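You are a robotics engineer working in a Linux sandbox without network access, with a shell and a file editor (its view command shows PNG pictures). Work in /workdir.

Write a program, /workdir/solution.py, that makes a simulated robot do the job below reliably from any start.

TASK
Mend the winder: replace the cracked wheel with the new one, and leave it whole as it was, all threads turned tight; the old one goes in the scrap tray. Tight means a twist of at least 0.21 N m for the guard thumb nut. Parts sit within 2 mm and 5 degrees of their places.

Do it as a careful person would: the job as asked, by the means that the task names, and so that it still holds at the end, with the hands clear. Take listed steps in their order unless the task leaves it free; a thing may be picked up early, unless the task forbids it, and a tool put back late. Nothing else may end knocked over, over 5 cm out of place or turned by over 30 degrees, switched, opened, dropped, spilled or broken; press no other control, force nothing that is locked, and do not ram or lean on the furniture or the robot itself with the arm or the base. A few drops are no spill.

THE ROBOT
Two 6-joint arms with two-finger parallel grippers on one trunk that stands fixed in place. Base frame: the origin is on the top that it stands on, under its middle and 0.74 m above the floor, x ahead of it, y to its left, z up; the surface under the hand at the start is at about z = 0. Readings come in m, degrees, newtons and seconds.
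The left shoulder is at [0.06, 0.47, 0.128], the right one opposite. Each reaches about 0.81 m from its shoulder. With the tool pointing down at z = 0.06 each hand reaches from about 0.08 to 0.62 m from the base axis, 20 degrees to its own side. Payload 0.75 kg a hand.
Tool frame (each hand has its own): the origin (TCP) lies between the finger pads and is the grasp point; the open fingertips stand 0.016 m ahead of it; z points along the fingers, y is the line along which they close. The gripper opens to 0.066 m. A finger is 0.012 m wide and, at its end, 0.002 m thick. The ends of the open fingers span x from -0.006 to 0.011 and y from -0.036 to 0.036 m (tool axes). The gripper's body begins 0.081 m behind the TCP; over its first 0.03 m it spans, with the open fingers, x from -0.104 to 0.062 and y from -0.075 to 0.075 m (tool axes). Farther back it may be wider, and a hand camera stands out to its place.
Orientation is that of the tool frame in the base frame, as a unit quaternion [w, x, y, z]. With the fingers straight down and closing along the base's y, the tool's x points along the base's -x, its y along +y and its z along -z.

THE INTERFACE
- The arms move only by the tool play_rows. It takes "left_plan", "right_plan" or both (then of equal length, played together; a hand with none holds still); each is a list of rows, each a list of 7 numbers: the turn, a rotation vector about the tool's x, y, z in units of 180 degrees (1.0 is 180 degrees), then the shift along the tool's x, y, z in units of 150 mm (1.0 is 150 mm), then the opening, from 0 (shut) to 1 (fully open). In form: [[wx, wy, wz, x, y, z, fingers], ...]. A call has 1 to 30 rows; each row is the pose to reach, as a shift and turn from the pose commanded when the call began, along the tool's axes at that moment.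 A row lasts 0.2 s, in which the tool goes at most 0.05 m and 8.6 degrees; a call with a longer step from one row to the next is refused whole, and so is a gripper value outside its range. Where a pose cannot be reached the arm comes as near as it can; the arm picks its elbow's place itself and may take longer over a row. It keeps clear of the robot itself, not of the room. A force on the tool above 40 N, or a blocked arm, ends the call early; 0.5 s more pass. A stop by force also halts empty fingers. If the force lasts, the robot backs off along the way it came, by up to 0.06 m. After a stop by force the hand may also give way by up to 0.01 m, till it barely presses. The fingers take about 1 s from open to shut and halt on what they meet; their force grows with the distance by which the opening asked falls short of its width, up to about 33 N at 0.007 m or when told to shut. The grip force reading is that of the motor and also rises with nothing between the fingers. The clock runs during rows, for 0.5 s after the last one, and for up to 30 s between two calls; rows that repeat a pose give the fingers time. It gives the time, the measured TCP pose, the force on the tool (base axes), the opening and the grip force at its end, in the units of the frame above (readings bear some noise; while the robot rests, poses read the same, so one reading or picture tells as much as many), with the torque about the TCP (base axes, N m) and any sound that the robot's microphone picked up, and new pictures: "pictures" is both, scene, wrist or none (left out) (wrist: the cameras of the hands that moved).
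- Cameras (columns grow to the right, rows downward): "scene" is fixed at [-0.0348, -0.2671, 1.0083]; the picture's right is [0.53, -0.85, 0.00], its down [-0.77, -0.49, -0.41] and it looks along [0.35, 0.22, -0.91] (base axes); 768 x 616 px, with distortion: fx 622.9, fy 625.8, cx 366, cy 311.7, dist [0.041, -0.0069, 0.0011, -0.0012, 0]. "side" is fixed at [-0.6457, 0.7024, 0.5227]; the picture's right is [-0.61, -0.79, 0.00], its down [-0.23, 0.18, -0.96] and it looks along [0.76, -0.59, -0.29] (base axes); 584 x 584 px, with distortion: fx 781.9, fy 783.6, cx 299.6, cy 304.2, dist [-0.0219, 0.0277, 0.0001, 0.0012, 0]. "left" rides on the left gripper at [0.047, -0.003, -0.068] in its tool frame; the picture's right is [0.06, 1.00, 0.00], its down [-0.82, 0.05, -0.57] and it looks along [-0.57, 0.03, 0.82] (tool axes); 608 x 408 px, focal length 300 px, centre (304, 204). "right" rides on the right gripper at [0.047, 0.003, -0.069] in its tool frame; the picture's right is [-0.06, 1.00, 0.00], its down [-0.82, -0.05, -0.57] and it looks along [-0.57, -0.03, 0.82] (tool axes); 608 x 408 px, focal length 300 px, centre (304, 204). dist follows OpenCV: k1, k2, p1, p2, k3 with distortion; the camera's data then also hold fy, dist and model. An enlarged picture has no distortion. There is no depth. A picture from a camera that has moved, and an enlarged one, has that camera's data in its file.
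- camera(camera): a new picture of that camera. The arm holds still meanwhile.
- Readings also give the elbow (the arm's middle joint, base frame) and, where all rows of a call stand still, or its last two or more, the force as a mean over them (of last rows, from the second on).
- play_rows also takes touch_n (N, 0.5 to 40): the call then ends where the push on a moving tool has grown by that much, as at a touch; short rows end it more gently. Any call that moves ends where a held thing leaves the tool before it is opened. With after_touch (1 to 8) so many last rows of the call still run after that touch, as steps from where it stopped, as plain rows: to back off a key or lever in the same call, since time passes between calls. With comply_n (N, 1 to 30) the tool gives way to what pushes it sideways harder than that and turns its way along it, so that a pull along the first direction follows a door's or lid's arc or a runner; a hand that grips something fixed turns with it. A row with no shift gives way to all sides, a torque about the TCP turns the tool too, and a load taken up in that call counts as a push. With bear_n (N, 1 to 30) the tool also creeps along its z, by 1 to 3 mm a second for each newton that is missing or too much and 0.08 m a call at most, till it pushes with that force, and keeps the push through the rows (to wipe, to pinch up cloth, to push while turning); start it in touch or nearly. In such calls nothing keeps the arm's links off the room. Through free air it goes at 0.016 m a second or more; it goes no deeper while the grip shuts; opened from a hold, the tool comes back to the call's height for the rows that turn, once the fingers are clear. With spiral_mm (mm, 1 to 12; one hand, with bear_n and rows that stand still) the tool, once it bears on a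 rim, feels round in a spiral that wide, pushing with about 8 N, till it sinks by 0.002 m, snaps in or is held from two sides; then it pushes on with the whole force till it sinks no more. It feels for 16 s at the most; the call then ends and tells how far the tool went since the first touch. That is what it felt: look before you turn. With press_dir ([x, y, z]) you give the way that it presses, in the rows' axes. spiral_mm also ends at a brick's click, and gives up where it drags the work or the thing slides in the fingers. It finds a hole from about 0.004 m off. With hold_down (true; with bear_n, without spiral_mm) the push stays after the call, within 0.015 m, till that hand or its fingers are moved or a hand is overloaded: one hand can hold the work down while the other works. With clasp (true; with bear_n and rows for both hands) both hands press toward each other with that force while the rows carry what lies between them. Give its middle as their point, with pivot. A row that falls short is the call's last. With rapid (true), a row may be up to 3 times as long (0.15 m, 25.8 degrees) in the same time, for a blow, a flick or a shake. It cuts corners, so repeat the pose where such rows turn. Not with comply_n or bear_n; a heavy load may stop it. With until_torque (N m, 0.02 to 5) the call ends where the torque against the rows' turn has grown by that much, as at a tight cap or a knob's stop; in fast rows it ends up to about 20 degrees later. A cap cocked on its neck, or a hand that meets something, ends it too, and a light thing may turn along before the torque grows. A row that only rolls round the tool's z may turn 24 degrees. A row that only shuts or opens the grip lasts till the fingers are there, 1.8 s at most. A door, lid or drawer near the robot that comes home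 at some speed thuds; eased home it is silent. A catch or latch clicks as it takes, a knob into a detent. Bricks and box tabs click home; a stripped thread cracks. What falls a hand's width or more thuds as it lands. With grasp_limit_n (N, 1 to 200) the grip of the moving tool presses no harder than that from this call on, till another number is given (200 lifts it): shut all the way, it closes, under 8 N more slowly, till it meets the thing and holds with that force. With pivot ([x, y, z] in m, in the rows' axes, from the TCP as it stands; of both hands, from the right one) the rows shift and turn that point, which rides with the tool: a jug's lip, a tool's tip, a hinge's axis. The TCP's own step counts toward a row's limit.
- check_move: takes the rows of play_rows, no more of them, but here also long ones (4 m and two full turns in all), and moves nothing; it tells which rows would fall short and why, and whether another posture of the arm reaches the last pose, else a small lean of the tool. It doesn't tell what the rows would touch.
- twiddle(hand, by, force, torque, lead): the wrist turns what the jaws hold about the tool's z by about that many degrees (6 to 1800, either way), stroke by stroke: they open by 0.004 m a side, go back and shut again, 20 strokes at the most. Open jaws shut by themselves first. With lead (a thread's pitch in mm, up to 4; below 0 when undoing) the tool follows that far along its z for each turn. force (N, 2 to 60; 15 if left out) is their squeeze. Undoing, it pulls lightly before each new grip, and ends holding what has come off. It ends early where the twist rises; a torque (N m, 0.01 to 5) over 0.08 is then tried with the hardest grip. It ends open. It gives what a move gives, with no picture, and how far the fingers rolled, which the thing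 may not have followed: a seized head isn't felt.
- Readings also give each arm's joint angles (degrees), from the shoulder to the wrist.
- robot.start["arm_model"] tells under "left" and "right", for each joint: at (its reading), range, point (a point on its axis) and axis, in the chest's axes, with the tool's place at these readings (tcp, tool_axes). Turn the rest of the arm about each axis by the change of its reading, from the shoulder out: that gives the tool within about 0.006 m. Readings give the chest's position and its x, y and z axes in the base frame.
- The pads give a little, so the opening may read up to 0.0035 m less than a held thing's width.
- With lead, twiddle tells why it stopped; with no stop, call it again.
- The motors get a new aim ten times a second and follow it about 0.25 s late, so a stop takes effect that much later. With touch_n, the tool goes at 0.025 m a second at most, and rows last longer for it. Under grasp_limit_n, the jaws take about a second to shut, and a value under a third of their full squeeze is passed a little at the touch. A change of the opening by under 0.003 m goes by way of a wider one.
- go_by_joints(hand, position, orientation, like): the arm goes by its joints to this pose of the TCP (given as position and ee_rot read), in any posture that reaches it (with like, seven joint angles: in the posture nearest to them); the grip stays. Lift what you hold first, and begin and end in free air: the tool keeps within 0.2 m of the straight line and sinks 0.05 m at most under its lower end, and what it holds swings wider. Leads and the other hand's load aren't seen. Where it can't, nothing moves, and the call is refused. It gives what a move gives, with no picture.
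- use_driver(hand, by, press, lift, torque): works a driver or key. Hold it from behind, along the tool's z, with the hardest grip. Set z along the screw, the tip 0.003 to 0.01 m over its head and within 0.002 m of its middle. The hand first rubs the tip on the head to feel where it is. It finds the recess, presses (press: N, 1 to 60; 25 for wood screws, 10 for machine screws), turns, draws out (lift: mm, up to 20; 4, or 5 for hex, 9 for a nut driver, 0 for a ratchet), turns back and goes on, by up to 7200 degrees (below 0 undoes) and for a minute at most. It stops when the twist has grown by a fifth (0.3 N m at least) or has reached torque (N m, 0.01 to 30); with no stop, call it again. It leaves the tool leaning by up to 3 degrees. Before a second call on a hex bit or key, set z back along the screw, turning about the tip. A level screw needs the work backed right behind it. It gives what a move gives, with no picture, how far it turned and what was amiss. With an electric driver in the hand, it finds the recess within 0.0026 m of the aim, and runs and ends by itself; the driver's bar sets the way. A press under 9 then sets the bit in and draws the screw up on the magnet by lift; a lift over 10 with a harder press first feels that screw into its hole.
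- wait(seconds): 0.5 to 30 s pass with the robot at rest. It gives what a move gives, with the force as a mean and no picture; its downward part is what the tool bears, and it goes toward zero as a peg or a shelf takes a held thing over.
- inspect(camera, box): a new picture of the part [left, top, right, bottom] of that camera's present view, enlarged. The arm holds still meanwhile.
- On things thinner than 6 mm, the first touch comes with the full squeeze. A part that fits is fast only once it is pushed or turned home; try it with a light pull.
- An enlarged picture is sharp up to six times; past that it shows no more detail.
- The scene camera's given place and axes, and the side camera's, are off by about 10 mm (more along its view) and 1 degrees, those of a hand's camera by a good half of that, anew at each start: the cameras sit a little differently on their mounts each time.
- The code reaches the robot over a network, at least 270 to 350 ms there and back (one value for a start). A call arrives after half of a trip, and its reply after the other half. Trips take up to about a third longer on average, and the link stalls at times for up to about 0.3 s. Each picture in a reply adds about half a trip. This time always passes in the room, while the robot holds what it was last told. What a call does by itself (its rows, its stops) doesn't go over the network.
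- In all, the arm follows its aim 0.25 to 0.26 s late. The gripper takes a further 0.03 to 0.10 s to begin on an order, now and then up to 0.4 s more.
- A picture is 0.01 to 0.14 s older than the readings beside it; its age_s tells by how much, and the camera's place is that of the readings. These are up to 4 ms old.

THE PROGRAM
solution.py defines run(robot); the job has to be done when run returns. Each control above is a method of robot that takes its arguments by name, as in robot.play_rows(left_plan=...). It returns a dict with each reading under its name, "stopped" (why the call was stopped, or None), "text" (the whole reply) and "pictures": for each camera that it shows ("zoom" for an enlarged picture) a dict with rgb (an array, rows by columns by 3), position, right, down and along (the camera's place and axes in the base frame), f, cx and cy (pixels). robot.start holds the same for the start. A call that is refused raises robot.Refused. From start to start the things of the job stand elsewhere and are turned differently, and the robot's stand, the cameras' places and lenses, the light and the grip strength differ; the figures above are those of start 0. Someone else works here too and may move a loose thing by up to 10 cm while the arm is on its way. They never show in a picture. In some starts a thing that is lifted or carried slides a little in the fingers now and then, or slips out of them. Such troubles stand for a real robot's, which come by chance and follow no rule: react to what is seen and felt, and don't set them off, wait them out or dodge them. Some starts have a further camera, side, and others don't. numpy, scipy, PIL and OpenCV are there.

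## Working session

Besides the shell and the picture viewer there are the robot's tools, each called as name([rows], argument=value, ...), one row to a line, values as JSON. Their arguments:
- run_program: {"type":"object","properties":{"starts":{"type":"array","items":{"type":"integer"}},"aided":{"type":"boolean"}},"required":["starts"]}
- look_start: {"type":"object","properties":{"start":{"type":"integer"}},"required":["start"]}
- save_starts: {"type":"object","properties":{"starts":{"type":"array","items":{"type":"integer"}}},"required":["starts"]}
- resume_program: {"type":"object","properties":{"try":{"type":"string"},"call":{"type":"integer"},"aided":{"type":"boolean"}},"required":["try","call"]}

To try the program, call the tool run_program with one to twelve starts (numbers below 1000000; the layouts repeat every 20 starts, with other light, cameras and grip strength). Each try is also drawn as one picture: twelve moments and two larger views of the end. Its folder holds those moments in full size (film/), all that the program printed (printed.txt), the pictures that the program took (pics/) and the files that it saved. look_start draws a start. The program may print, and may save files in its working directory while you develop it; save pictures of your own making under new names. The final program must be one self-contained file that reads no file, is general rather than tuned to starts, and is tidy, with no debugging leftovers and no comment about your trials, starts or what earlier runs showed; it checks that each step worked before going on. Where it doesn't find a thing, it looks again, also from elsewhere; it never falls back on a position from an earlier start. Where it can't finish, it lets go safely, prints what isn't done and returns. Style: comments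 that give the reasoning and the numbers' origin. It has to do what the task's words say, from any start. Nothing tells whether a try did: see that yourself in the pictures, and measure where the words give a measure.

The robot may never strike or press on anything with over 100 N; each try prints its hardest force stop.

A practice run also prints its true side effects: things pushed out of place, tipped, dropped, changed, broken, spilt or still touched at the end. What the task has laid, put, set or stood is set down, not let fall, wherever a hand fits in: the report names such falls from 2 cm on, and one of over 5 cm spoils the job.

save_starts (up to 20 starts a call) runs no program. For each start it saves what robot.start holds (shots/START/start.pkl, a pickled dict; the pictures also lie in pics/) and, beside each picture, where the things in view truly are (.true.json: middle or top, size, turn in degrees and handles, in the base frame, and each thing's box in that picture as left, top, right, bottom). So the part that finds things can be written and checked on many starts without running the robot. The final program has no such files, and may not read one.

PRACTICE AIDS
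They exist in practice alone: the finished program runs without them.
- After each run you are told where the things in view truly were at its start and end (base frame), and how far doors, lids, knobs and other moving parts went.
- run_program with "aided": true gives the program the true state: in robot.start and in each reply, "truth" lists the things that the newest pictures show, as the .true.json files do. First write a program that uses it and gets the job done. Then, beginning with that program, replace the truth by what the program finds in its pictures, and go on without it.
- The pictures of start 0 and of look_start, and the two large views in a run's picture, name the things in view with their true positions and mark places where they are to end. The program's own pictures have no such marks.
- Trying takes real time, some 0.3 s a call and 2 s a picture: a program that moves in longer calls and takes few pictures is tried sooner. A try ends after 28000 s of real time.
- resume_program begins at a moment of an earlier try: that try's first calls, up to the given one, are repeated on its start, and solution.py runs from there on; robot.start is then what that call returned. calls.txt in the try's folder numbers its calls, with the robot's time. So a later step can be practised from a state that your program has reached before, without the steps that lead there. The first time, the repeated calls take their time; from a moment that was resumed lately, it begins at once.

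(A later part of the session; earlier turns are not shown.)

run_program(starts=[222,227,229,232,233,234,235,236,237,238,239], aided=true)

```text
start 222: the program ran to its end; ended at 651 s after 451 calls; force stops 0; side effects: none; picture: runs/034_start222/film.png
truly, at the start (base frame, m): new wheel middle [0.213, 0.273, 0.007], turned 100.0 degrees; wheel guard middle [0.195, 0.08, 0.059], turned -90.0 degrees; guard thumb nut middle [0.195, 0.08, 0.079], turned -90.0 degrees; scrap tray top [0.175, -0.16, 0.004], turned -90.0 degrees; flask cup middle [0.515, -0.46, 0.232], turned -90.0 degrees; vacuum flask middle [0.515, -0.46, 0.127], turned -90.0 degrees; leaflet middle [0.463, 0.128, 0.133], turned -86.0 degrees
truly, at the end (base frame, m): new wheel middle [0.195, 0.08, 0.058], turned 113.0 degrees; wheel guard middle [0.195, 0.08, 0.059], turned -110.0 degrees; guard thumb nut middle [0.195, 0.08, 0.079], turned 30.0 degrees; cracked wheel middle [0.174, -0.159, 0.011], turned -179.0 degrees; scrap tray top [0.175, -0.16, 0.004], turned -90.0 degrees; flask cup middle [0.515, -0.46, 0.232], turned -90.0 degrees; vacuum flask middle [0.515, -0.46, 0.127], turned -90.0 degrees; calculator middle [0.465, 0.62, 0.01], turned -100.0 degrees; leaflet middle [0.463, 0.128, 0.133], turned -86.0 degrees; scrap tray middle [0.175, -0.16, 0.013], turned -90.0 degrees
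the nut bears 0.36 N m
real s 690

start 227: the program ran to its end; ended at 619 s after 427 calls; force stops 0; side effects: none; picture: runs/034_start227/film.png
truly, at the start (base frame, m): new wheel middle [0.226, 0.306, 0.007], turned -112.0 degrees; wheel guard middle [0.145, 0.08, 0.059], turned -90.0 degrees; guard thumb nut middle [0.145, 0.08, 0.079], turned -90.0 degrees; scrap tray top [0.125, -0.16, 0.004], turned -90.0 degrees; flask cup middle [0.465, -0.46, 0.232], turned -90.0 degrees; vacuum flask middle [0.465, -0.46, 0.127], turned -90.0 degrees; leaflet middle [0.372, 0.101, 0.133], turned -90.0 degrees
truly, at the end (base frame, m): new wheel middle [0.145, 0.08, 0.058], turned 15.0 degrees; wheel guard middle [0.145, 0.079, 0.059], turned -110.0 degrees; guard thumb nut middle [0.145, 0.08, 0.079], turned 64.0 degrees; cracked wheel middle [0.122, -0.166, 0.011], turned -57.0 degrees; scrap tray top [0.125, -0.165, 0.004], turned -90.0 degrees; flask cup middle [0.465, -0.46, 0.232], turned -90.0 degrees; vacuum flask middle [0.465, -0.46, 0.127], turned -90.0 degrees; calculator middle [0.415, 0.62, 0.01], turned -100.0 degrees; leaflet middle [0.372, 0.101, 0.133], turned -90.0 degrees; scrap tray middle [0.125, -0.165, 0.013], turned -90.0 degrees
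the nut bears 0.33 N m
real s 679

start 229: the program ran to its end; ended at 615 s after 410 calls; force stops 0; side effects: none; picture: runs/034_start229/film.png
truly, at the start (base frame, m): new wheel middle [0.32, 0.324, 0.007], turned -133.0 degrees; wheel guard middle [0.245, 0.08, 0.059], turned -90.0 degrees; guard thumb nut middle [0.245, 0.08, 0.079], turned -90.0 degrees; scrap tray top [0.225, -0.16, 0.004], turned -90.0 degrees; leaflet middle [0.473, 0.049, 0.133], turned -101.0 degrees; scrap tray middle [0.225, -0.16, 0.013], turned -90.0 degrees; calculator middle [0.515, 0.62, 0.01], turned -100.0 degrees
truly, at the end (base frame, m): new wheel middle [0.245, 0.08, 0.058], turned -127.0 degrees; wheel guard middle [0.245, 0.08, 0.059], turned -110.0 degrees; guard thumb nut middle [0.245, 0.08, 0.079], turned 79.0 degrees; cracked wheel middle [0.219, -0.159, 0.011], turned -72.0 degrees; scrap tray top [0.225, -0.159, 0.004], turned -90.0 degrees; flask cup middle [0.565, -0.46, 0.232], turned -90.0 degrees; vacuum flask middle [0.565, -0.46, 0.127], turned -90.0 degrees; calculator middle [0.515, 0.62, 0.01], turned -100.0 degrees; scrap tray middle [0.225, -0.159, 0.013], turned -90.0 degrees
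171 right hand out of reach, approached as far as the arm can: row 1 (row 1: the arm is stretched; short by 0.003 m and 0.0 
the nut bears 0.35 N m
real s 689

start 232: the program ran to its end; ended at 629 s after 446 calls; force stops 0; side effects: none; picture: runs/034_start232/film.png
truly, at the start (base frame, m): new wheel middle [0.371, 0.009, 0.007], turned -52.0 degrees; wheel guard middle [0.295, 0.08, 0.059], turned -90.0 degrees; guard thumb nut middle [0.295, 0.08, 0.079], turned -90.0 degrees; scrap tray top [0.275, -0.16, 0.004], turned -90.0 degrees; scrap tray middle [0.275, -0.16, 0.013], turned -90.0 degrees; leaflet middle [0.543, 0.099, 0.133], turned -81.0 degrees
truly, at the end (base frame, m): wheel guard middle [0.295, 0.08, 0.059], turned -80.0 degrees; guard thumb nut middle [0.295, 0.08, 0.079], turned -112.0 degrees; cracked wheel middle [0.27, -0.158, 0.011], turned -117.0 degrees; scrap tray top [0.275, -0.16, 0.004], turned -90.0 degrees; flask cup middle [0.615, -0.46, 0.232], turned -90.0 degrees; vacuum flask middle [0.615, -0.46, 0.127], turned -90.0 degrees; scrap tray middle [0.275, -0.16, 0.013], turned -90.0 degrees
the nut bears 0.41 N m
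real s 711

start 233: the program ran to its end; ended at 1013 s after 743 calls; force stops 0; side effects: none; picture: runs/034_start233/film.png
truly, at the start (base frame, m): new wheel middle [0.182, 0.314, 0.007], turned 111.0 degrees; wheel guard middle [0.195, 0.03, 0.059], turned -90.0 degrees; guard thumb nut middle [0.195, 0.03, 0.079], turned -90.0 degrees; scrap tray top [0.175, -0.21, 0.004], turned -90.0 degrees; leaflet middle [0.404, 0.014, 0.133], turned -79.0 degrees; scrap tray middle [0.175, -0.21, 0.013], turned -90.0 degrees; calculator middle [0.465, 0.57, 0.01], turned -100.0 degrees
truly, at the end (base frame, m): new wheel middle [0.195, 0.03, 0.058], turned 120.0 degrees; wheel guard middle [0.195, 0.029, 0.059], turned -110.0 degrees; guard thumb nut middle [0.195, 0.03, 0.079], turned 37.0 degrees; cracked wheel middle [0.171, -0.211, 0.011], turned -65.0 degrees; scrap tray top [0.175, -0.21, 0.004], turned -90.0 degrees; flask cup middle [0.515, -0.51, 0.232], turned -90.0 degrees; vacuum flask middle [0.515, -0.51, 0.127], turned -90.0 degrees; scrap tray middle [0.175, -0.21, 0.013], turned -90.0 degrees
the thumb nut slipped out of the fingers; trying again
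the thumb nut slipped out of the fingers; trying again
the thumb nut slipped out of the fingers; trying again
the nut bears 0.40 N m
real s 1011

start 234: the program ran to its end; ended at 642 s after 450 calls; force stops 0; side effects: none; picture: runs/034_start234/film.png
truly, at the start (base frame, m): new wheel middle [0.125, 0.104, 0.007], turned -17.0 degrees; wheel guard middle [0.245, -0.07, 0.059], turned -90.0 degrees; guard thumb nut middle [0.245, -0.07, 0.079], turned -90.0 degrees; scrap tray top [0.225, -0.31, 0.004], turned -90.0 degrees; leaflet middle [0.484, 0.017, 0.133], turned -86.0 degrees; scrap tray middle [0.225, -0.31, 0.013], turned -90.0 degrees; flask cup middle [0.565, -0.61, 0.232], turned -90.0 degrees
truly, at the end (base frame, m): new wheel middle [0.245, -0.07, 0.058], turned -25.0 degrees; wheel guard middle [0.245, -0.071, 0.059], turned -100.0 degrees; guard thumb nut middle [0.245, -0.07, 0.079], turned 168.0 degrees; cracked wheel middle [0.222, -0.31, 0.011], turned -57.0 degrees; scrap tray top [0.225, -0.31, 0.004], turned -90.0 degrees; scrap tray middle [0.225, -0.31, 0.013], turned -90.0 degrees; flask cup middle [0.565, -0.61, 0.232], turned -90.0 degrees; vacuum flask middle [0.565, -0.61, 0.127], turned -90.0 degrees
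the nut bears 0.36 N m
real s 679

start 235: the program ran to its end; ended at 796 s after 551 calls; force stops 0; side effects: none; picture: runs/034_start235/film.png
truly, at the start (base frame, m): new wheel middle [0.15, 0.278, 0.007], turned -144.0 degrees; wheel guard middle [0.145, 0.08, 0.059], turned -90.0 degrees; guard thumb nut middle [0.145, 0.08, 0.079], turned -90.0 degrees; scrap tray top [0.125, -0.16, 0.004], turned -90.0 degrees; flask cup middle [0.465, -0.46, 0.232], turned -90.0 degrees; vacuum flask middle [0.465, -0.46, 0.127], turned -90.0 degrees; leaflet middle [0.373, 0.154, 0.133], turned -85.0 degrees
truly, at the end (base frame, m): new wheel middle [0.145, 0.08, 0.058], turned -126.0 degrees; wheel guard middle [0.145, 0.08, 0.059], turned -110.0 degrees; guard thumb nut middle [0.145, 0.08, 0.079], turned 171.0 degrees; cracked wheel middle [0.127, -0.155, 0.011], turned -53.0 degrees; scrap tray top [0.125, -0.157, 0.004], turned -90.0 degrees; flask cup middle [0.465, -0.46, 0.232], turned -90.0 degrees; vacuum flask middle [0.465, -0.46, 0.127], turned -90.0 degrees; leaflet middle [0.373, 0.154, 0.133], turned -85.0 degrees; calculator middle [0.415, 0.62, 0.01], turned -100.0 degrees; scrap tray middle [0.125, -0.157, 0.013], turned -90.0 degrees
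the thumb nut slipped out of the fingers; trying again
the thumb nut slipped out of the fingers; trying again
the nut bears 0.38 N m
real s 825

start 236: the program ran to its end; ended at 658 s after 441 calls; force stops 0; side effects: none; picture: runs/034_start236/film.png
truly, at the start (base frame, m): new wheel middle [0.072, 0.254, 0.007], turned -90.0 degrees; wheel guard middle [0.145, 0.08, 0.059], turned -90.0 degrees; guard thumb nut middle [0.145, 0.08, 0.079], turned -90.0 degrees; scrap tray top [0.125, -0.16, 0.004], turned -90.0 degrees; flask cup middle [0.465, -0.46, 0.232], turned -90.0 degrees; vacuum flask middle [0.465, -0.46, 0.127], turned -90.0 degrees; leaflet middle [0.376, 0.089, 0.133], turned -89.0 degrees
truly, at the end (base frame, m): new wheel middle [0.145, 0.08, 0.058], turned -33.0 degrees; wheel guard middle [0.145, 0.08, 0.059], turned -118.0 degrees; guard thumb nut middle [0.145, 0.08, 0.079], turned 74.0 degrees; cracked wheel middle [0.12, -0.16, 0.011], turned -59.0 degrees; scrap tray top [0.125, -0.16, 0.004], turned -90.0 degrees; flask cup middle [0.465, -0.46, 0.232], turned -90.0 degrees; vacuum flask middle [0.465, -0.46, 0.127], turned -90.0 degrees; calculator middle [0.415, 0.62, 0.01], turned -100.0 degrees; scrap tray middle [0.125, -0.16, 0.013], turned -90.0 degrees
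the nut bears 0.47 N m
real s 699

start 237: the program ran to its end; ended at 571 s after 396 calls; force stops 0; side effects: none; picture: runs/034_start237/film.png
truly, at the start (base frame, m): new wheel middle [0.289, 0.222, 0.007], turned -102.0 degrees; wheel guard middle [0.195, -0.02, 0.059], turned -90.0 degrees; guard thumb nut middle [0.195, -0.02, 0.079], turned -90.0 degrees; scrap tray top [0.175, -0.26, 0.004], turned -90.0 degrees; leaflet middle [0.371, -0.069, 0.133], turned -85.0 degrees; scrap tray middle [0.175, -0.26, 0.013], turned -90.0 degrees; flask cup middle [0.515, -0.56, 0.232], turned -90.0 degrees
truly, at the end (base frame, m): new wheel middle [0.195, -0.02, 0.058], turned 179.0 degrees; wheel guard middle [0.195, -0.021, 0.059], turned -174.0 degrees; guard thumb nut middle [0.195, -0.02, 0.079], turned -145.0 degrees; cracked wheel middle [0.177, -0.259, 0.011], turned -61.0 degrees; scrap tray top [0.175, -0.26, 0.004], turned -90.0 degrees; flask cup middle [0.515, -0.56, 0.232], turned -90.0 degrees; vacuum flask middle [0.515, -0.56, 0.127], turned -90.0 degrees; scrap tray middle [0.175, -0.26, 0.013], turned -90.0 degrees; calculator middle [0.465, 0.52, 0.01], turned -100.0 degrees; leaflet middle [0.371, -0.069, 0.133], turned -85.0 degrees
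the nut bears 0.41 N m
real s 651

start 238: the program ran to its end; ended at 594 s after 416 calls; force stops 0; side effects: none; picture: runs/034_start238/film.png
truly, at the start (base frame, m): new wheel middle [0.162, 0.35, 0.007], turned 40.0 degrees; wheel guard middle [0.145, 0.08, 0.059], turned -90.0 degrees; guard thumb nut middle [0.145, 0.08, 0.079], turned -90.0 degrees; scrap tray top [0.125, -0.16, 0.004], turned -90.0 degrees; flask cup middle [0.465, -0.46, 0.232], turned -90.0 degrees; vacuum flask middle [0.465, -0.46, 0.127], turned -90.0 degrees; leaflet middle [0.354, 0.205, 0.133], turned -79.0 degrees; calculator middle [0.415, 0.62, 0.01], turned -100.0 degrees
truly, at the end (base frame, m): new wheel middle [0.145, 0.08, 0.058], turned 76.0 degrees; wheel guard middle [0.145, 0.081, 0.059], turned -59.0 degrees; guard thumb nut middle [0.145, 0.08, 0.079], turned 107.0 degrees; cracked wheel middle [0.123, -0.161, 0.011], turned -55.0 degrees; scrap tray top [0.125, -0.16, 0.004], turned -90.0 degrees; flask cup middle [0.465, -0.46, 0.232], turned -90.0 degrees; vacuum flask middle [0.465, -0.46, 0.127], turned -90.0 degrees; leaflet middle [0.354, 0.205, 0.133], turned -79.0 degrees; calculator middle [0.415, 0.62, 0.01], turned -100.0 degrees; scrap tray middle [0.125, -0.16, 0.013], turned -90.0 degrees
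the nut bears 0.38 N m
real s 662

start 239: the program ran to its end; ended at 640 s after 426 calls; force stops 0; side effects: none; picture: runs/034_start239/film.png
truly, at the start (base frame, m): new wheel middle [0.136, 0.145, 0.007], turned -34.0 degrees; wheel guard middle [0.195, -0.02, 0.059], turned -90.0 degrees; guard thumb nut middle [0.195, -0.02, 0.079], turned -90.0 degrees; scrap tray top [0.175, -0.26, 0.004], turned -90.0 degrees; leaflet middle [0.436, 0.078, 0.133], turned -92.0 degrees; scrap tray middle [0.175, -0.26, 0.013], turned -90.0 degrees
truly, at the end (base frame, m): new wheel middle [0.195, -0.02, 0.058], turned 26.0 degrees; wheel guard middle [0.195, -0.02, 0.059], turned 157.0 degrees; guard thumb nut middle [0.195, -0.02, 0.079], turned 178.0 degrees; cracked wheel middle [0.173, -0.258, 0.011], turned -64.0 degrees; scrap tray top [0.175, -0.26, 0.004], turned -90.0 degrees; flask cup middle [0.515, -0.56, 0.232], turned -90.0 degrees; vacuum flask middle [0.515, -0.56, 0.127], turned -90.0 degrees; calculator middle [0.465, 0.52, 0.01], turned -100.0 degrees; scrap tray middle [0.175, -0.26, 0.013], turned -90.0 degrees
the nut bears 0.41 N m
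real s 672
```

```bash
cd /workdir && ls && wc -l src/*.py && cat dev/build.sh && cp -r src /tmp/src_034 && ls runs 2>/dev/null | tail -20
```

```text
__pycache__
dev
pics
runs
shots
solution.py
src
start0
view
   12 src/00_head.py
  100 src/10_geometry.py
  300 src/20_vision.py
  261 src/30_things.py
  303 src/40_arm.py
  184 src/50_bench.py
  549 src/60_job.py
 1709 total
#!/bin/bash
# usage: build.sh            final program;  build.sh dev [RUN CALL]   with hooks (and replay)
cd /workdir; cat src/*.py > solution.py
if [ -n "$1" ]; then
  if [ -n "$2" ]; then echo "REPLAY=('$2',$3)" >> solution.py; else echo "REPLAY=None" >> solution.py; fi
  cat dev/hooks.py >> solution.py
fi
python3 -m py_compile solution.py
033_start223
033_start224
033_start225
033_start226
033_start227
033_start228
033_start229
033_start230
033_start231
034_start222
034_start227
034_start229
034_start232
034_start233
034_start234
034_start235
034_start236
034_start237
034_start238
034_start239
```

```bash
cd /workdir && cat src/00_head.py src/10_geometry.py src/20_vision.py
```

```text
"""Mend the bobbin winder."""

import re
from contextlib import suppress
from functools import cached_property
from itertools import islice

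import cv2
import numpy as np
from scipy.ndimage import gaussian_filter, gaussian_filter1d
from scipy.spatial.transform import Rotation

# ---------------------------------------------------------------- geometry

UP = np.array([0.0, 0.0, 1.0])
FINGERS_DOWN = np.diag([-1.0, 1.0, -1.0])


class Trouble(Exception):
    """A step that didn't work and that the step itself can't put right."""


class Mishap(Trouble):
    """A slip or a miss, after which the step can be begun again."""


class OutOfReach(Mishap):
    """A pose that the arm can't take, or can't get to."""


def turn(rotvec):
    return Rotation.from_rotvec(rotvec).as_matrix()


def rotvec_of(axes):
    return Rotation.from_matrix(axes).as_rotvec()


def spin(degrees):
    return turn(UP * np.radians(degrees))


def unit(v):
    return v / np.maximum(np.linalg.norm(v, axis=-1, keepdims=True), 1e-12)


def across(v):
    """Length of the horizontal part."""
    return np.hypot(v[..., 0], v[..., 1])


def bearing(v):
    return np.degrees(np.arctan2(v[1], v[0]))


def wrap(degrees):
    return (degrees + 180) % 360 - 180


def angle_between(a, b):
    return np.degrees(np.arccos(np.clip(unit(a) @ unit(b), -1, 1)))


def swing(a, b):
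    """The smallest turn that takes direction a to direction b."""
    return turn(unit(np.cross(a, b)) * np.radians(angle_between(a, b)))


def at_height(p, z):
    return np.array([p[0], p[1], z])


def circle(radius, z=0.0, count=12):
    a = np.arange(count) * 2 * np.pi / count
    return np.c_[radius * np.cos(a), radius * np.sin(a), np.full(count, z)]


def grid(xs, ys, z=0.0):
    return np.array(np.meshgrid(xs, ys, z, indexing="ij")).reshape(3, -1).T


class Pose:
    """A frame: its origin p and its axes, the columns of R."""

    def __init__(self, p=(0, 0, 0), R=np.eye(3)):
        self.p, self.R = np.array(p, float), np.array(R, float)

    def __matmul__(self, other):
        return Pose(self.out(other.p), self.R @ other.R)

    def inverse(self):
        return Pose(-self.R.T @ self.p, self.R.T)

    def out(self, points):
        return np.asarray(points) @ self.R.T + self.p

    def into(self, points):
        return (np.asarray(points) - self.p) @ self.R

    def shifted(self, by):
        return Pose(self.p + by, self.R)


def upright(R):
    """These tool axes, swung till the fingers point straight down."""
    return swing(R[:, 2], -UP) @ R


def pointing_down(p, yaw, lean=0):
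    """A pose of the tool. It leans about the fingers' closing line; a lean above 0 takes the camera's side down."""
    return Pose(p, spin(yaw) @ FINGERS_DOWN @ turn([0, -np.radians(lean), 0]))

# ---------------------------------------------------------------- seeing
# A colour is a function of hue (degrees), saturation and brightness (0..255)
# that gives 0..1. The things' hues are: guard and spool 3, bench 30, wheel hub
# 43, winder body and paper 55 (pale), tray 218. The ramps leave room for a
# camera's colour cast, for shade and for the lamp's glare.

WOOD_RGB = np.array([120, 90, 58])


def ramp(x, zero, one):
    return np.clip((x - zero) / (one - zero), 0, 1)


def red(h, s, v):
    return ramp(abs(h - 1), 21, 13) * ramp(s, 0.12, 0.25) * ramp(v, 20, 35)


def wood(h, s, v):
    return ramp(h, 10, 18) * ramp(h, 52, 43) * ramp(s, 0.18, 0.32) * ramp(v, 25, 40)


def cream(h, s, v):
    return ramp(h, 28, 38) * ramp(h, 130, 100) * ramp(s, 0.46, 0.36) * ramp(v, 60, 90)


def paper(h, s, v):
    return ramp(s, 0.4, 0.3) * ramp(v, 80, 110)


def steel(h, s, v):
    return ramp(s, 0.32, 0.2) * ramp(v, 35, 50)


def yellow(h, s, v):
    """Brass, which the lamp's glare turns white."""
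    return np.maximum(ramp(h, 30, 36) * ramp(h, 64, 56) * ramp(s, 0.35, 0.5) * ramp(v, 30, 50), ramp(v, 215, 240))


def black(h, s, v):
    return ramp(v * (1 + 2 * ramp(s, 0.25, 0.6)), 125, 85)


def new_tyre(h, s, v):
    return ramp(s, 0.45, 0.3) * ramp(v, 105, 75)


def old_tyre(h, s, v):
    return ramp(s, 0.42, 0.28) * ramp(v, 30, 50)


def blue(h, s, v):
    return ramp(abs(h - 218), 35, 20) * ramp(s, 0.15, 0.3)


def anything(h, s, v):
    return np.ones_like(v)


def changed(h, s, v):
    """Nothing is, till View.compare has shown otherwise."""
    return np.zeros_like(v)


def but(colour):
    return lambda h, s, v: 1 - colour(h, s, v)


def hue_sat_val(rgb):
    h, s, v = cv2.split(cv2.cvtColor(rgb, cv2.COLOR_RGB2HSV))
    return (h + 60) % 360 - 60, s, v


class View:
    """A picture, freed of distortion, and the pose of the camera that took it."""

    def __init__(self, picture, gains=1.0):
        rgb = picture["rgb"]
        self.focal = np.array([picture["f"], picture.get("fy", picture["f"])], float)
        self.middle = np.array([picture["cx"], picture["cy"]], float) - 0.5
        if np.any(picture.get("dist", 0)):
            lens = np.diag([*self.focal, 1.0])
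            lens[:2, 2] = self.middle
            rgb = cv2.undistort(rgb, lens, np.array(picture["dist"], float))
        self.rgb = (rgb * gains).astype(np.float32)
        self.size = np.array(rgb.shape[1::-1])
        axes = np.c_[picture["right"], picture["down"], picture["along"]]
        self.pose = Pose(picture["position"], Rotation.from_matrix(axes).as_matrix())
        self.masked = np.zeros(rgb.shape[:2], np.uint8)
        self.layers = {}

    def project(self, points):
        q = self.pose.into(points)
        return q[..., :2] / np.maximum(q[..., 2:], 1e-3) * self.focal + self.middle

    def pixels(self, uv):
        """Row and column of each image point, and whether it is in plain view."""
        col, row = np.moveaxis(np.clip(np.rint(uv), 0, self.size - 1).astype(int), -1, 0)
        inside = np.all((uv > 3) & (uv < self.size - 4), axis=-1)
        return row, col, inside & (self.masked[row, col] == 0)

    def colour_at(self, points):
        row, col, seen = self.pixels(self.project(points))
        return np.median(self.rgb[row, col][seen], 0) if seen.any() else np.zeros(3)

    def fill(self, image, points, value):
        """Paint over where this convex body shows. It is cut off just before the lens."""
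        ahead = self.pose.into(points)[:, 2] - 0.01
        front, back = ahead > 0, ahead <= 0
        share = ahead[front, None, None] / (ahead[front, None, None] - ahead[back, None])
        cuts = points[front, None] + share * (points[back] - points[front, None])
        if front.any():
            uv = self.project(np.vstack([points[front], cuts.reshape(-1, 3)]))
            cv2.fillPoly(image, [cv2.convexHull(uv.astype(np.int32))], value)

    def mask(self, points):
        """Leave out what lies behind this convex body."""
        self.fill(self.masked, points, 1)

    def compare(self, earlier):
        """Note where this picture differs from an earlier one. Grain gives 0.02, shadows 0.2, a part 0.4 or more."""
        difference = gaussian_filter(np.log((self.rgb + 20) / (earlier.rgb + 20)), (1, 1, 0))
        self.layers[changed] = ramp(np.linalg.norm(difference, axis=2), 0.05, 0.3)

    def scan(self, marks, spots, axes=np.eye(3)):
        """How well (0..1) a thing would match the picture at each of these spots.

        marks lists colours with the thing's points that must show them. Points
        out of view don't count, but a colour needs a third of its points in view.
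        """
        score = np.ones(len(spots))
        for colour, points in marks:
            if colour not in self.layers:
                self.layers[colour] = colour(*hue_sat_val(cv2.blur(self.rgb, (2, 2))))
            left = np.flatnonzero(score > 0.25)
            row, col, seen = self.pixels(self.project(spots[left, None] + points @ axes.T))
            hits = (self.layers[colour][row, col] * seen).sum(1)
            score[score <= 0.25] = 0
            score[left] *= hits / np.maximum(seen.sum(1), len(points) / 3)
        return score

    def candidates(self, marks, spots, yaws=(0,), count=4, odds=1.0):
        """The best matching poses, at least 2 cm apart, with their scores. odds favours some spots."""
        scores = np.array([self.scan(marks, spots, spin(yaw)) for yaw in yaws]) * odds
        score, found = scores.max(0), []
        while len(found) < count and np.any(score > 0.3):
            best = score.argmax()
            found.append((Pose(spots[best], spin(yaws[scores[:, best].argmax()])), score[best]))
            score = score * (across(spots - spots[best]) > 0.02)
        return found

    def box_round(self, point, radius):
        """The part of the picture that holds this ball, at most six times enlarged."""
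        half_height = radius * self.focal[1] / np.linalg.norm(point - self.pose.p)
        half = self.size / 2 * np.clip(2 * half_height / self.size[1], 1 / 6, 1)
        middle = np.clip(self.project(point), half, self.size - half)
        return [int(round(edge)) for edge in (*(middle - half), *(middle + half))]

    def edges(self, points, along, outward, inner, outer, reach):
        """Seek the edge between two colours across an outline, up to reach pixels off.

        Gives the edge's image points, their normals, which were in view and which found.
        """
        uv = self.project(points)
        tangent = unit(self.project(points + 1e-4 * along) - uv)
        normal = tangent[:, ::-1] * [1, -1]
        normal *= np.sign(((self.project(points + 1e-4 * outward) - uv) * normal).sum(1))[:, None]
        beside = 5  # colours are judged this many half pixels off an edge, clear of its blur
        steps = np.arange(-2 * reach - beside, 2 * reach + beside + 1) / 2
        line = uv[:, None] + steps[:, None] * normal[:, None]
        profile = sum(cv2.remap(self.rgb, (line + k * tangent[:, None]).astype(np.float32), None,
                                cv2.INTER_LINEAR, borderMode=cv2.BORDER_REPLICATE)
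                      for k in (-1, 0, 1)) / 3
        slope = np.linalg.norm(gaussian_filter1d(profile, 1.4, axis=1, order=1), axis=2)
        hsv = hue_sat_val(profile)
        match = np.roll(inner(*hsv), beside, 1) * np.roll(outer(*hsv), -beside, 1)
        peak = (slope >= np.roll(slope, 1, 1)) & (slope > np.roll(slope, -1, 1))
        score = slope * match * (peak & (match > 0.25)) * (1 - 0.5 * (steps / (reach + 1)) ** 2)
        best = score[:, beside:-beside].argmax(1) + beside
        each = np.arange(len(best))
        # Blur mixes light, not grey levels: the true edge is where the light changes fastest.
        light = np.linalg.norm(gaussian_filter1d(profile ** 2.2, 1.4, axis=1, order=1), axis=2)
        top = best + light[each[:, None], best[:, None] + [-2, -1, 0, 1, 2]].argmax(1) - 2
        a, b, c = (light[each, top + k] for k in (-1, 0, 1))
        offset = steps[top] + np.clip(0.25 * (a - c) / np.minimum(a - 2 * b + c, -1e-6), -0.5, 0.5)
        edge = uv + offset[:, None] * normal
        seen = self.pixels(uv)[2]
        return edge, normal, seen, seen & self.pixels(edge)[2] & (score[each, best] > 1.0)

    @cached_property
    def slopes(self):
        """Squared as complex numbers, the slopes of light and dark edges point the same way."""
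        slope = (gaussian_filter(self.rgb, (1.5, 1.5, 0), (0, 1, 0))
                 + 1j * gaussian_filter(self.rgb, (1.5, 1.5, 0), (1, 0, 0)))
        return (slope ** 2).sum(2) / ((abs(slope) ** 2).sum(2) + 20)

    def agreement(self, outline, pose, shifts=np.zeros((1, 3))):
        """For each shift, how well the outline runs along edges: 1 if all of it does, about 0 by chance."""
        stretches = outline(pose.into(self.pose.p))
        points, along = (np.vstack([s[k] for s in stretches]) @ pose.R.T for k in (0, 1))
        points += pose.p
        tangent = unit(self.project(points + 1e-4 * along) - self.project(points)) @ [1, 1j]
        row, col, seen = self.pixels(self.project(points + shifts[:, None]))
        return -((self.slopes[row, col] / tangent ** 2).real * seen).sum(1) / np.maximum(seen.sum(1), len(points) / 2)

    def snap(self, outline, guess, doubt):
        """Shift a thing by up to twice the doubt, to where most of its outline runs along edges."""
        sideways, deep = np.linspace(-2, 2, 41), np.linspace(-2, 2, 9)
        shifts = grid(sideways, sideways, deep) @ swing(UP, guess.p - self.pose.p).T * np.max(doubt)
        score = self.agreement(outline, guess, shifts) - 0.01 * ((shifts / doubt) ** 2).sum(1)
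        return guess.shifted(shifts[score.argmax()])

    def fit(self, outline, guess, shift_doubt, turn_doubt, snap=False):
        """Move a thing from its guessed pose till its outline lies on the picture's edges.

        outline(eye) lists, as seen from eye in the thing's frame, stretches of
        (points, along, outward, inner colour, outer colour). The doubts (m and
        degrees, for all or each axis) say how firmly the guess holds. Small things,
        whose edges crowd, are best snapped first. Gives the pose and the share of
        the visible outline that was found in its place.
        """
        doubt = np.r_[np.ones(3) * shift_doubt, np.ones(3) * np.radians(turn_doubt)]
        scale = self.focal[0] / np.linalg.norm(guess.p - self.pose.p)  # pixels a metre
        pose = self.snap(outline, guess, shift_doubt) if snap else guess
        reach = 6 if snap else int(2.5 * doubt[:3].max() * scale)
        for reach in [r for r in (reach, reach // 2, reach // 2, reach // 4) if r > 3] + [3, 3]:
            stretches = [s for s in outline(pose.into(self.pose.p)) if len(s[0])]
            points = np.vstack([s[0] for s in stretches])
            edge, normal, seen, found = map(np.concatenate, zip(*(
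                self.edges(pose.out(p), t @ pose.R.T, n @ pose.R.T, inner, outer, reach)
                for p, t, n, inner, outer in stretches)))
            for leniency in np.geomspace(reach / 2, reach / 6, 5):
                world = pose.out(points)
                uv = self.project(world)
                miss = ((uv - edge) * normal).sum(1)
                gain = np.stack([((self.project(world + 1e-5 * axis) - uv) * normal).sum(1) / 1e-5
                                 for axis in np.eye(3)], 1)
                slopes = np.c_[gain, np.cross(world - pose.p, gain)] * doubt
                weight = found / (1 + (miss / leniency) ** 2) ** 2
                strayed = np.r_[pose.p - guess.p, rotvec_of(pose.R @ guess.R.T)] / doubt
                step = -doubt * np.linalg.solve((slopes.T * weight) @ slopes + np.eye(6),
                                                slopes.T @ (weight * miss) + strayed)
                pose = Pose(pose.p + step[:3], turn(step[3:]) @ pose.R)
        in_place = found & (abs(miss) < max(1.2, 0.0003 * scale))  # no edge is quite sharp
        return pose, in_place.sum() / max(seen.sum(), 30)


class Camera:
    def __init__(self, robot, name):
        self.robot, self.name, self.gains = robot, name, 1.0
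        self.lens = View(robot.start["pictures"][name])

    def look(self, point=None, radius=None):
        """A new picture: the whole one, or that ball enlarged."""
        if point is None:
            return View(self.robot.camera(camera=self.name)["pictures"][self.name], self.gains)
        box = self.lens.box_round(point, radius)
        return View(self.robot.inspect(camera=self.name, box=box)["pictures"]["zoom"], self.gains)

    def balance(self, view, bench_points):
        """Undo a strong colour cast, judged by points that mostly show the bench."""
        cast = np.log(view.colour_at(bench_points) / WOOD_RGB + 1e-3)
        if np.ptp(cast) > 0.3:  # grain and sheen account for up to 0.15
            self.gains = self.gains * np.exp(0.85 * (cast.mean() - cast))  # sheen makes it look stronger


def rim(radius, z, inner, outer, eye=None, arc=(0, 180), middle=(0, 0), count=72):
    """Outline of a level circle; given eye, only its stretch within so many degrees of the eye's side."""
    outward = circle(1.0, 0.0, count)
    if eye is not None:
        off = abs(wrap(np.arange(count) * 360 / count - bearing(eye - [*middle, 0])))
        outward = outward[(off >= arc[0]) & (off <= arc[1])]
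    return radius * outward + [*middle, z], np.cross(UP, outward), outward, inner, outer


def far_side(radius, eye, middle=(0, 0)):
    """The arc of a cylinder's top edge that stands against the background."""
    return np.degrees(np.arccos(min(radius / across(eye - [*middle, 0]), 1))), 180


def flank(start, end, radius, side, inner, outer, eye, count):
    """Outline, on the given side, of a round bar that runs from start to end."""
    start, end = np.array(start, float), np.array(end, float)
    along = unit(end - start)
    sight = eye - start - along * ((eye - start) @ along)
    sideways = unit(np.cross(along, sight))
    share = min(radius / np.linalg.norm(sight), 1.0)
    outward = unit(sight) * share + sideways * np.sign(sideways @ side) * np.sqrt(1 - share ** 2)
    return (np.linspace(start, end, count) + radius * outward,
            np.tile(along, (count, 1)), np.tile(outward, (count, 1)), inner, outer)


def polygon(corners, inner, outer, count):
    """Outline of a flat, convex shape; outer gives the colour beyond each of its sides."""
    corners = np.array(corners, float)
    stretches = []
    for start, end, beyond in zip(corners, np.roll(corners, -1, 0), outer):
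        points = np.linspace(start, end, count + 4)[2:-2]
        stretches.append((points, np.tile(unit(end - start), (count, 1)),
                          np.tile(unit((start + end) / 2 - corners.mean(0)), (count, 1)), inner, beyond))
    return stretches
```

```bash
cd /workdir && cat src/30_things.py
```

```text
# ---------------------------------------------------------------- the things
# Sizes are measured from enlarged pictures. The winder's frame lies on the
# bench under the spindle, with y toward the spool. The leaflet's lies in
# the middle of its footprint, with x away from its printed face.

BODY_X, BODY_Y, BODY_TOP, BODY_ROUNDING = (-0.0475, 0.0475), (-0.0798, 0.120), 0.0472, 0.009
SPOOL, SPOOL_RADIUS, SPOOL_TOP = (0.020, 0.0951), 0.0119, 0.0866
BOBBIN, BOBBIN_RADIUS, BOBBIN_TOP = (-0.020, -0.062), 0.0099, 0.0627
SPINDLE_TIP, PITCH, THREAD_TRAVEL = 0.0925, 0.00125, 0.0075
WALL_Y = -0.65  # the winder is screwed to the bench, and the bench stands in a corner
SEARCHED_X, SEARCHED_Y = (-0.44, 0.28), (-0.52, 0.65)  # the bench, less the hand's width along the walls
TRAY_X, TRAY_Y, TRAY_RIM, TRAY_WALL, TRAY_FLOOR = (-0.05, 0.05), (-0.065, 0.065), 0.025, 0.007, 0.004
LEAFLET_FOOT, LEAFLET_END, LEAFLET_RIDGE, LEAFLET_LEAN = 0.0965, 0.21, 0.265, 0.14
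LEAFLET_FACE = unit(np.array([-LEAFLET_RIDGE, 0, LEAFLET_LEAN]))


def border(xs, ys, z, grow=0.0):
    """Points round a rectangle that is grown by that much."""
    (x0, x1), (y0, y1) = np.add(xs, (-grow, grow)), np.add(ys, (-grow, grow))
    return np.vstack([grid((x0, x1), np.linspace(y0, y1, 9), z), grid(np.linspace(x0, x1, 6)[1:-1], (y0, y1), z)])


def winder_outline(eye):
    """The body's rounded upper edges, the spool and the bobbin."""
    r = BODY_ROUNDING
    (x0, x1), (y0, y1), z = np.add(BODY_X, (r, -r)), np.add(BODY_Y, (r, -r)), BODY_TOP - r
    stretches = []
    for start, end, side, count in (((x0, y0, z), (x0, y1, z), (-1, 0, 0), 50),
                                    ((x1, y0, z), (x1, y1, z), (1, 0, 0), 50),
                                    ((x0, y0, z), (x1, y0, z), (0, -1, 0), 25),
                                    ((x0, y1, z), (x1, y1, z), (0, 1, 0), 25)):
        if (eye - start) @ side < r:  # else the wall below this edge shows, and hides its outline
            stretches.append(flank(start, end, r, side + 0.2 * UP, cream, wood, eye, count))
    sideways = np.cross(UP, eye - [*SPOOL, 0])
    if across(sideways) > 0.03:
        stretches += [flank((*SPOOL, 0.054), (*SPOOL, 0.084), SPOOL_RADIUS, side, red, but(red), eye, 10)
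                      for side in (sideways, -sideways)]
    return stretches + [rim(radius, top, colour, but(colour), eye, far_side(radius, eye, middle), middle, 36)
                        for middle, radius, top, colour in ((SPOOL, SPOOL_RADIUS, SPOOL_TOP, red),
                                                            (BOBBIN, BOBBIN_RADIUS, BOBBIN_TOP, steel))]


def tray_outline(eye):
    corners = grid(TRAY_X, TRAY_Y, TRAY_RIM - 0.001)[[0, 1, 3, 2]]
    sides = polygon(corners, blue, [but(blue)] * 4, 20)
    return [side for side in sides if (eye - side[0][0]) @ side[2][0] < 0]


def on_leaflet(ys, heights):
    points = grid(0.0, ys, heights)
    points[:, 0] = LEAFLET_LEAN * points[:, 2] / LEAFLET_RIDGE - LEAFLET_FOOT
    return points


def leaflet_outline(eye):
    corners = on_leaflet((-LEAFLET_END, LEAFLET_END), (0.0, LEAFLET_RIDGE))[[0, 2, 3, 1]]
    return polygon(corners, paper, [wood] + [but(paper)] * 3, 30)


WINDER_MARKS = [(cream, border(BODY_X, BODY_Y, BODY_TOP, -0.008)),
                (but(cream), border(BODY_X, BODY_Y, 0.02, 0.02))]
SPOOL_MARK = (red, circle(0.007, SPOOL_TOP - 0.003, 8) + [*SPOOL, 0])
TRAY_MARKS = [(blue, border(TRAY_X, TRAY_Y, TRAY_RIM, -0.008)),
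              (but(blue), border(TRAY_X, TRAY_Y, 0.015, 0.012))]
LEAFLET_MARKS = [(paper, on_leaflet(np.linspace(-0.195, 0.195, 9), (0.015, 0.12))),
                 (wood, grid(-LEAFLET_FOOT - 0.015, np.linspace(-0.2, 0.2, 12))),
                 (but(paper), on_leaflet((-0.23, 0.23), (0.01, 0.04, 0.08, 0.14, 0.2))),
                 (paper, on_leaflet((-0.195, 0.195), (0.04, 0.08, 0.14, 0.2)))]
LEAFLET_HULL = np.vstack([on_leaflet((-LEAFLET_END, LEAFLET_END), (0.0, LEAFLET_RIDGE)),
                          grid(LEAFLET_FOOT, (-LEAFLET_END, LEAFLET_END))])

ASKEW = 15  # degrees; a part that sits in the fingers at more of a slant is set down and gripped anew


class Part:
    """A round part of the stack. Its frame lies in the middle of its top face."""

    name = radius = height = seated_top = colour = marks = None
    insets = None  # the radii of the circles that show on its top and its bottom face
    bore = None    # how far the bore reaches down from the top face
    bite = None    # how far the frame lies beyond the TCP in a grasp
    shares = (0.45, 0.8)  # of its outline, with which it may be and surely is there; other things give up to 0.3
    knurled = upside_down = handled = False

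    def __init__(self):
        self.widths = (2 * self.radius, 2 * self.radius)  # between the fingers, at least and at most
        self.opening = min(2 * self.radius + 0.016, FULL_OPENING)
        self.pose = None  # where it was last seen or left; None while in a hand or out of sight
        self.missed = []  # where it was thought to be and couldn't be picked up

    def forget(self):
        if self.pose:
            self.missed.append(self.pose.p)
            self.pose = None

    @cached_property
    def tumbled(self):
        return Tumbled(self)

    def hull(self, margin=0.001):
        return np.vstack([circle(self.radius + margin, z, 24) for z in (margin, -self.height)])

    def level(self, held):
        """Given how it sits in the tool frame: the frame there that is to be level when it is set down."""
        axis = held.R[:, 2]
        if angle_between(axis, -UP) > ASKEW:  # its top face comes as nearly up as the hand can lean
            lean = np.clip(np.arctan2(-axis[0], -axis[2]), *np.radians(LEANS))
            axis = -np.array([np.sin(lean), 0, np.cos(lean)])
        return Pose(held.p, swing(-UP, axis) @ FINGERS_DOWN)

    def wrench(self, closing):
        """0 if pads that close along this line meet its band square on, 1 if on its faces, more if they twist it."""
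        along = (closing @ self.pose.R[:, 2]) ** 2
        return 10 * abs(closing[2]) + along + 10 * along * (1 - along)

    def fits(self, view, guess):
        """Poses that it may have near this one, each with how well it fits. Once handled, it may lean on something."""
        start, turn_doubt = (guess, 8) if angle_between(guess.R[:, 2], UP) > ASKEW else (Pose(guess.p), 1.5)
        for doubt in (0.003, 0.006):
            pose, share = view.fit(self.outline, start, doubt, turn_doubt, snap=True)
            yield pose, share * (abs(pose.p[2] - guess.p[2]) < 2.5 * doubt)
        for yaw in range(0, 360, 60) if self.handled and not self.knurled else ():
            pose = Pose(guess.p, spin(yaw) @ turn([0, 0.5, 0]))
            for doubt in (0.02, 0.008, 0.003):
                pose, share = view.fit(self.outline, pose, doubt, 15)
            yield pose, (share - 0.15) * (pose.R[2, 2] > 0.55)  # with more freedom, anything fits better

    def make_out(self, look, guess):
        """Its exact pose, if an enlarged picture shows its shape and size near this one."""
        view, best, (fair, sure) = look(guess.p, 2.2 * self.radius), None, self.shares
        for pose, share in self.fits(view, guess):
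            if share > fair and self.recognise(view, pose):
                best, fair = pose, share
                if share > sure:
                    break
        return best

    def recognise(self, view, pose):
        """Whether what has this outline is the part."""
        return True

    def perches(self):
        """Where it may be on the spindle, in the winder's frame. A ring slides on, but a cup can hang askew."""
        aside = np.linspace(-0.02, 0.02, 11) if self.bore < self.height else 0.0
        return grid(aside, aside, np.arange(self.seated_top, SPINDLE_TIP + self.bore, 0.002))


class Nut(Part):
    name, radius, height, bore, seated_top, bite = "thumb nut", 0.015, 0.015, 0.015, 0.087, 0.0055
    colour, insets, shares, knurled = staticmethod(steel), (0.0054, 0.0054), (0.55, 0.55), True
    marks = [(steel, np.vstack([circle(0.008), circle(0.012)])), (but(steel), circle(0.0205, -0.004, 16))]

    def outline(self, eye):
        return [rim(0.0143, 0.0, steel, anything), rim(0.0054, 0.0, anything, steel, count=24)]


class Guard(Part):
    name, radius, height, bore, seated_top, bite = "guard", 0.029, 0.026, 0.003, 0.072, -0.003
    colour, insets = staticmethod(red), (0.0045, 0.0254)
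    marks = [(red, np.vstack([circle(0.021), circle(0.026)])), (but(red), circle(0.037, -0.008, 16))]

    def outline(self, eye):
        near = far_side(self.radius, eye)[0]
        return [rim(self.radius, -0.0005, red, but(red), eye, (near, 180), count=90),
                rim(self.radius, -0.0255, anything, but(red), eye, (0, near - 15), count=60)]

    def recognise(self, view, pose):
        """It is a cup, so it also shows which way up it is: the mouth's edge scores 0.7, the plain top 0."""
        self.upside_down = view.agreement(lambda eye: [rim(self.insets[1], 0.0, anything, anything)], pose)[0] > 0.3
        return True


class Wheel(Part):
    radius, height, bore, seated_top, bite = 0.0195, 0.013, 0.013, 0.0645, 0.0065
    insets = (0.0133, 0.0133)

    def __init__(self, name, tyre):
        super().__init__()
        self.name, self.tyre, self.colour = name, tyre, tyre
        self.marks = [(yellow, circle(0.009)), (tyre, circle(0.016))]

    def outline(self, eye):
        """The hub's chamfer is lit on the near side; elsewhere it is as dark as a new tyre."""
        near = far_side(self.radius, eye)[0]
        return [rim(0.0134, 0.0, yellow, self.tyre, eye, (0, 40)),
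                rim(0.0128 if self.tyre is new_tyre else 0.0133, 0.0, yellow, self.tyre, eye, (80, 180)),
                rim(self.radius, -0.0012, self.tyre, anything, eye, (near + 10, 180)),
                rim(self.radius, -0.012, self.tyre, anything, eye, (0, near - 10))]

    def recognise(self, view, pose):
        """The old tyre has gone grey: it has 0.6 to 1.4 of the picture's median brightness, the new one 0.2 to 0.6."""
        shade = view.colour_at(pose.out(circle(0.016))).max() / np.median(view.rgb[view.masked == 0].max(1))
        return 0 < shade < 0.72 if self.tyre is new_tyre else shade > 0.58 or not self.handled


class Tumbled(Part):
    """A part that stands on its rim or leans. Its frame lies in its middle, with z toward its top face."""

    bite = 0.008  # the fingertips then clear the ground

    def __init__(self, part):
        self.part, self.name, self.radius, self.height = part, part.name, part.radius, part.radius
        self.marks = [(part.colour, circle(0.3 * part.height, 0.7 * part.radius)),
                      (but(part.colour), circle(1.2 * part.radius + 0.005, 0, 16))]
        super().__init__()
        self.widths = (part.height, np.hypot(part.height, 2 * part.radius))

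    def hull(self, margin=0.001):
        return self.part.hull(margin) + UP * self.part.height / 2

    def topple(self):
        """Let go at a slant, it falls on the face that is down, unless its middle lies over its rim."""
        part, rise = self.part, self.pose.R[2, 2]
        if abs(rise) > part.height / np.hypot(part.height, 2 * part.radius):
            part.pose, part.upside_down, self.pose = Pose(at_height(self.pose.p, part.height)), rise < 0, None

    def outline(self, eye):
        """The face that shows, and the band. A steel face mirrors the ground, and is seen only from the front."""
        part, either, sideways = self.part, (anything, anything), np.cross(UP, eye)
        face, inset = np.copysign(part.height / 2, eye[2]), part.insets[int(eye[2] < 0)]
        circles = [rim(inset, face, *either, count=max(int(1500 * inset), 12)),
                   rim(self.radius - 0.0005, face, *either, count=60)]
        if across(eye) < (0.7 * abs(eye[2]) if part.knurled else 1.2 * self.radius):
            return circles
        ends = np.outer((face - np.sign(face) * 0.0011, np.sign(face) * 0.0011 - face), UP)  # it is chamfered
        flanks = [flank(*ends, self.radius, side, *either, eye, 12) for side in (sideways, -sideways)]
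        arcs = [rim(self.radius, z, *either, eye, (0, far_side(self.radius, eye)[0]), count=48) for z in ends[:, 2]]
        if not part.knurled:
            return flanks + (circles + arcs[1:] if abs(eye[2]) > part.height else arcs)
        ribs = [spin(bearing(eye) + angle) @ [self.radius, 0, 0] for angle in range(-50, 51, 25)]
        return circles[:1] + flanks + arcs + [flank(*(0.6 * ends + rib), 0.0, sideways, *either, eye, 5) for rib in ribs]

    def make_out(self, look, guess):
        """Try it every way round. Only the band is sure to have its colour: the nut's faces mirror the ground."""
        view, alike = look(guess.p, 0.1), self.part.insets[0] == self.part.insets[1]

        def best(poses, shifts, count):
            found = []
            for pose in poses:
                band = rim(self.radius, 0, anything, anything, pose.into(view.pose.p), (0, 60), count=24)[0]
                colour = view.scan([(self.part.colour, band)], pose.p + shifts, pose.R)
                likely = colour >= min(0.6, colour.max())
                score = view.agreement(self.outline, pose, shifts[likely]) * colour[likely]
                score -= 0.01 * np.linalg.norm((pose.p + shifts[likely] - guess.p) / [0.01, 0.01, 0.004], axis=1)
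                score -= 0.08 * min(3 * abs(pose.R[2, 2]), 1)  # it can lean only against something
                found.append((score.max(), pose.shifted(shifts[likely][score.argmax()])))
            return sorted(found, key=lambda scored: -scored[0])[:count]

        sight, coarse, fine = swing(UP, guess.p - view.pose.p), np.linspace(-0.012, 0.012, 17), np.linspace(-0.001, 0.001, 5)
        found = best([Pose(guess.p, spin(yaw) @ turn([0, np.radians(tilt), 0]))
                      for yaw, tilt, _ in grid(range(0, 180 if alike else 360, 10), range(40, 141, 25))],
                     grid(coarse, coarse, 2 * coarse[::4]) @ sight.T, 5)
        shifts = grid(fine, fine, 4 * fine[::2]) @ sight.T
        for count in (3, 1):
            found = best([Pose(pose.p, spin(yaw) @ pose.R @ turn([0, np.radians(tilt), 0]))
                          for _, pose in found for yaw, tilt, _ in grid((-4, 0, 4), (-6, 0, 6))], shifts, count)
        score, pose = found[0]
        # It scores 0.4 to 0.8, but 0.3 in the shade of the hand. Which face is the top is best told by the guess.
        if score > (0.25 if np.linalg.norm(guess.p - view.pose.p) < 0.2 else 0.35):
            return pose if pose.R[:, 2] @ guess.R[:, 2] > -0.3 else pose @ Pose(R=FINGERS_DOWN)
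```

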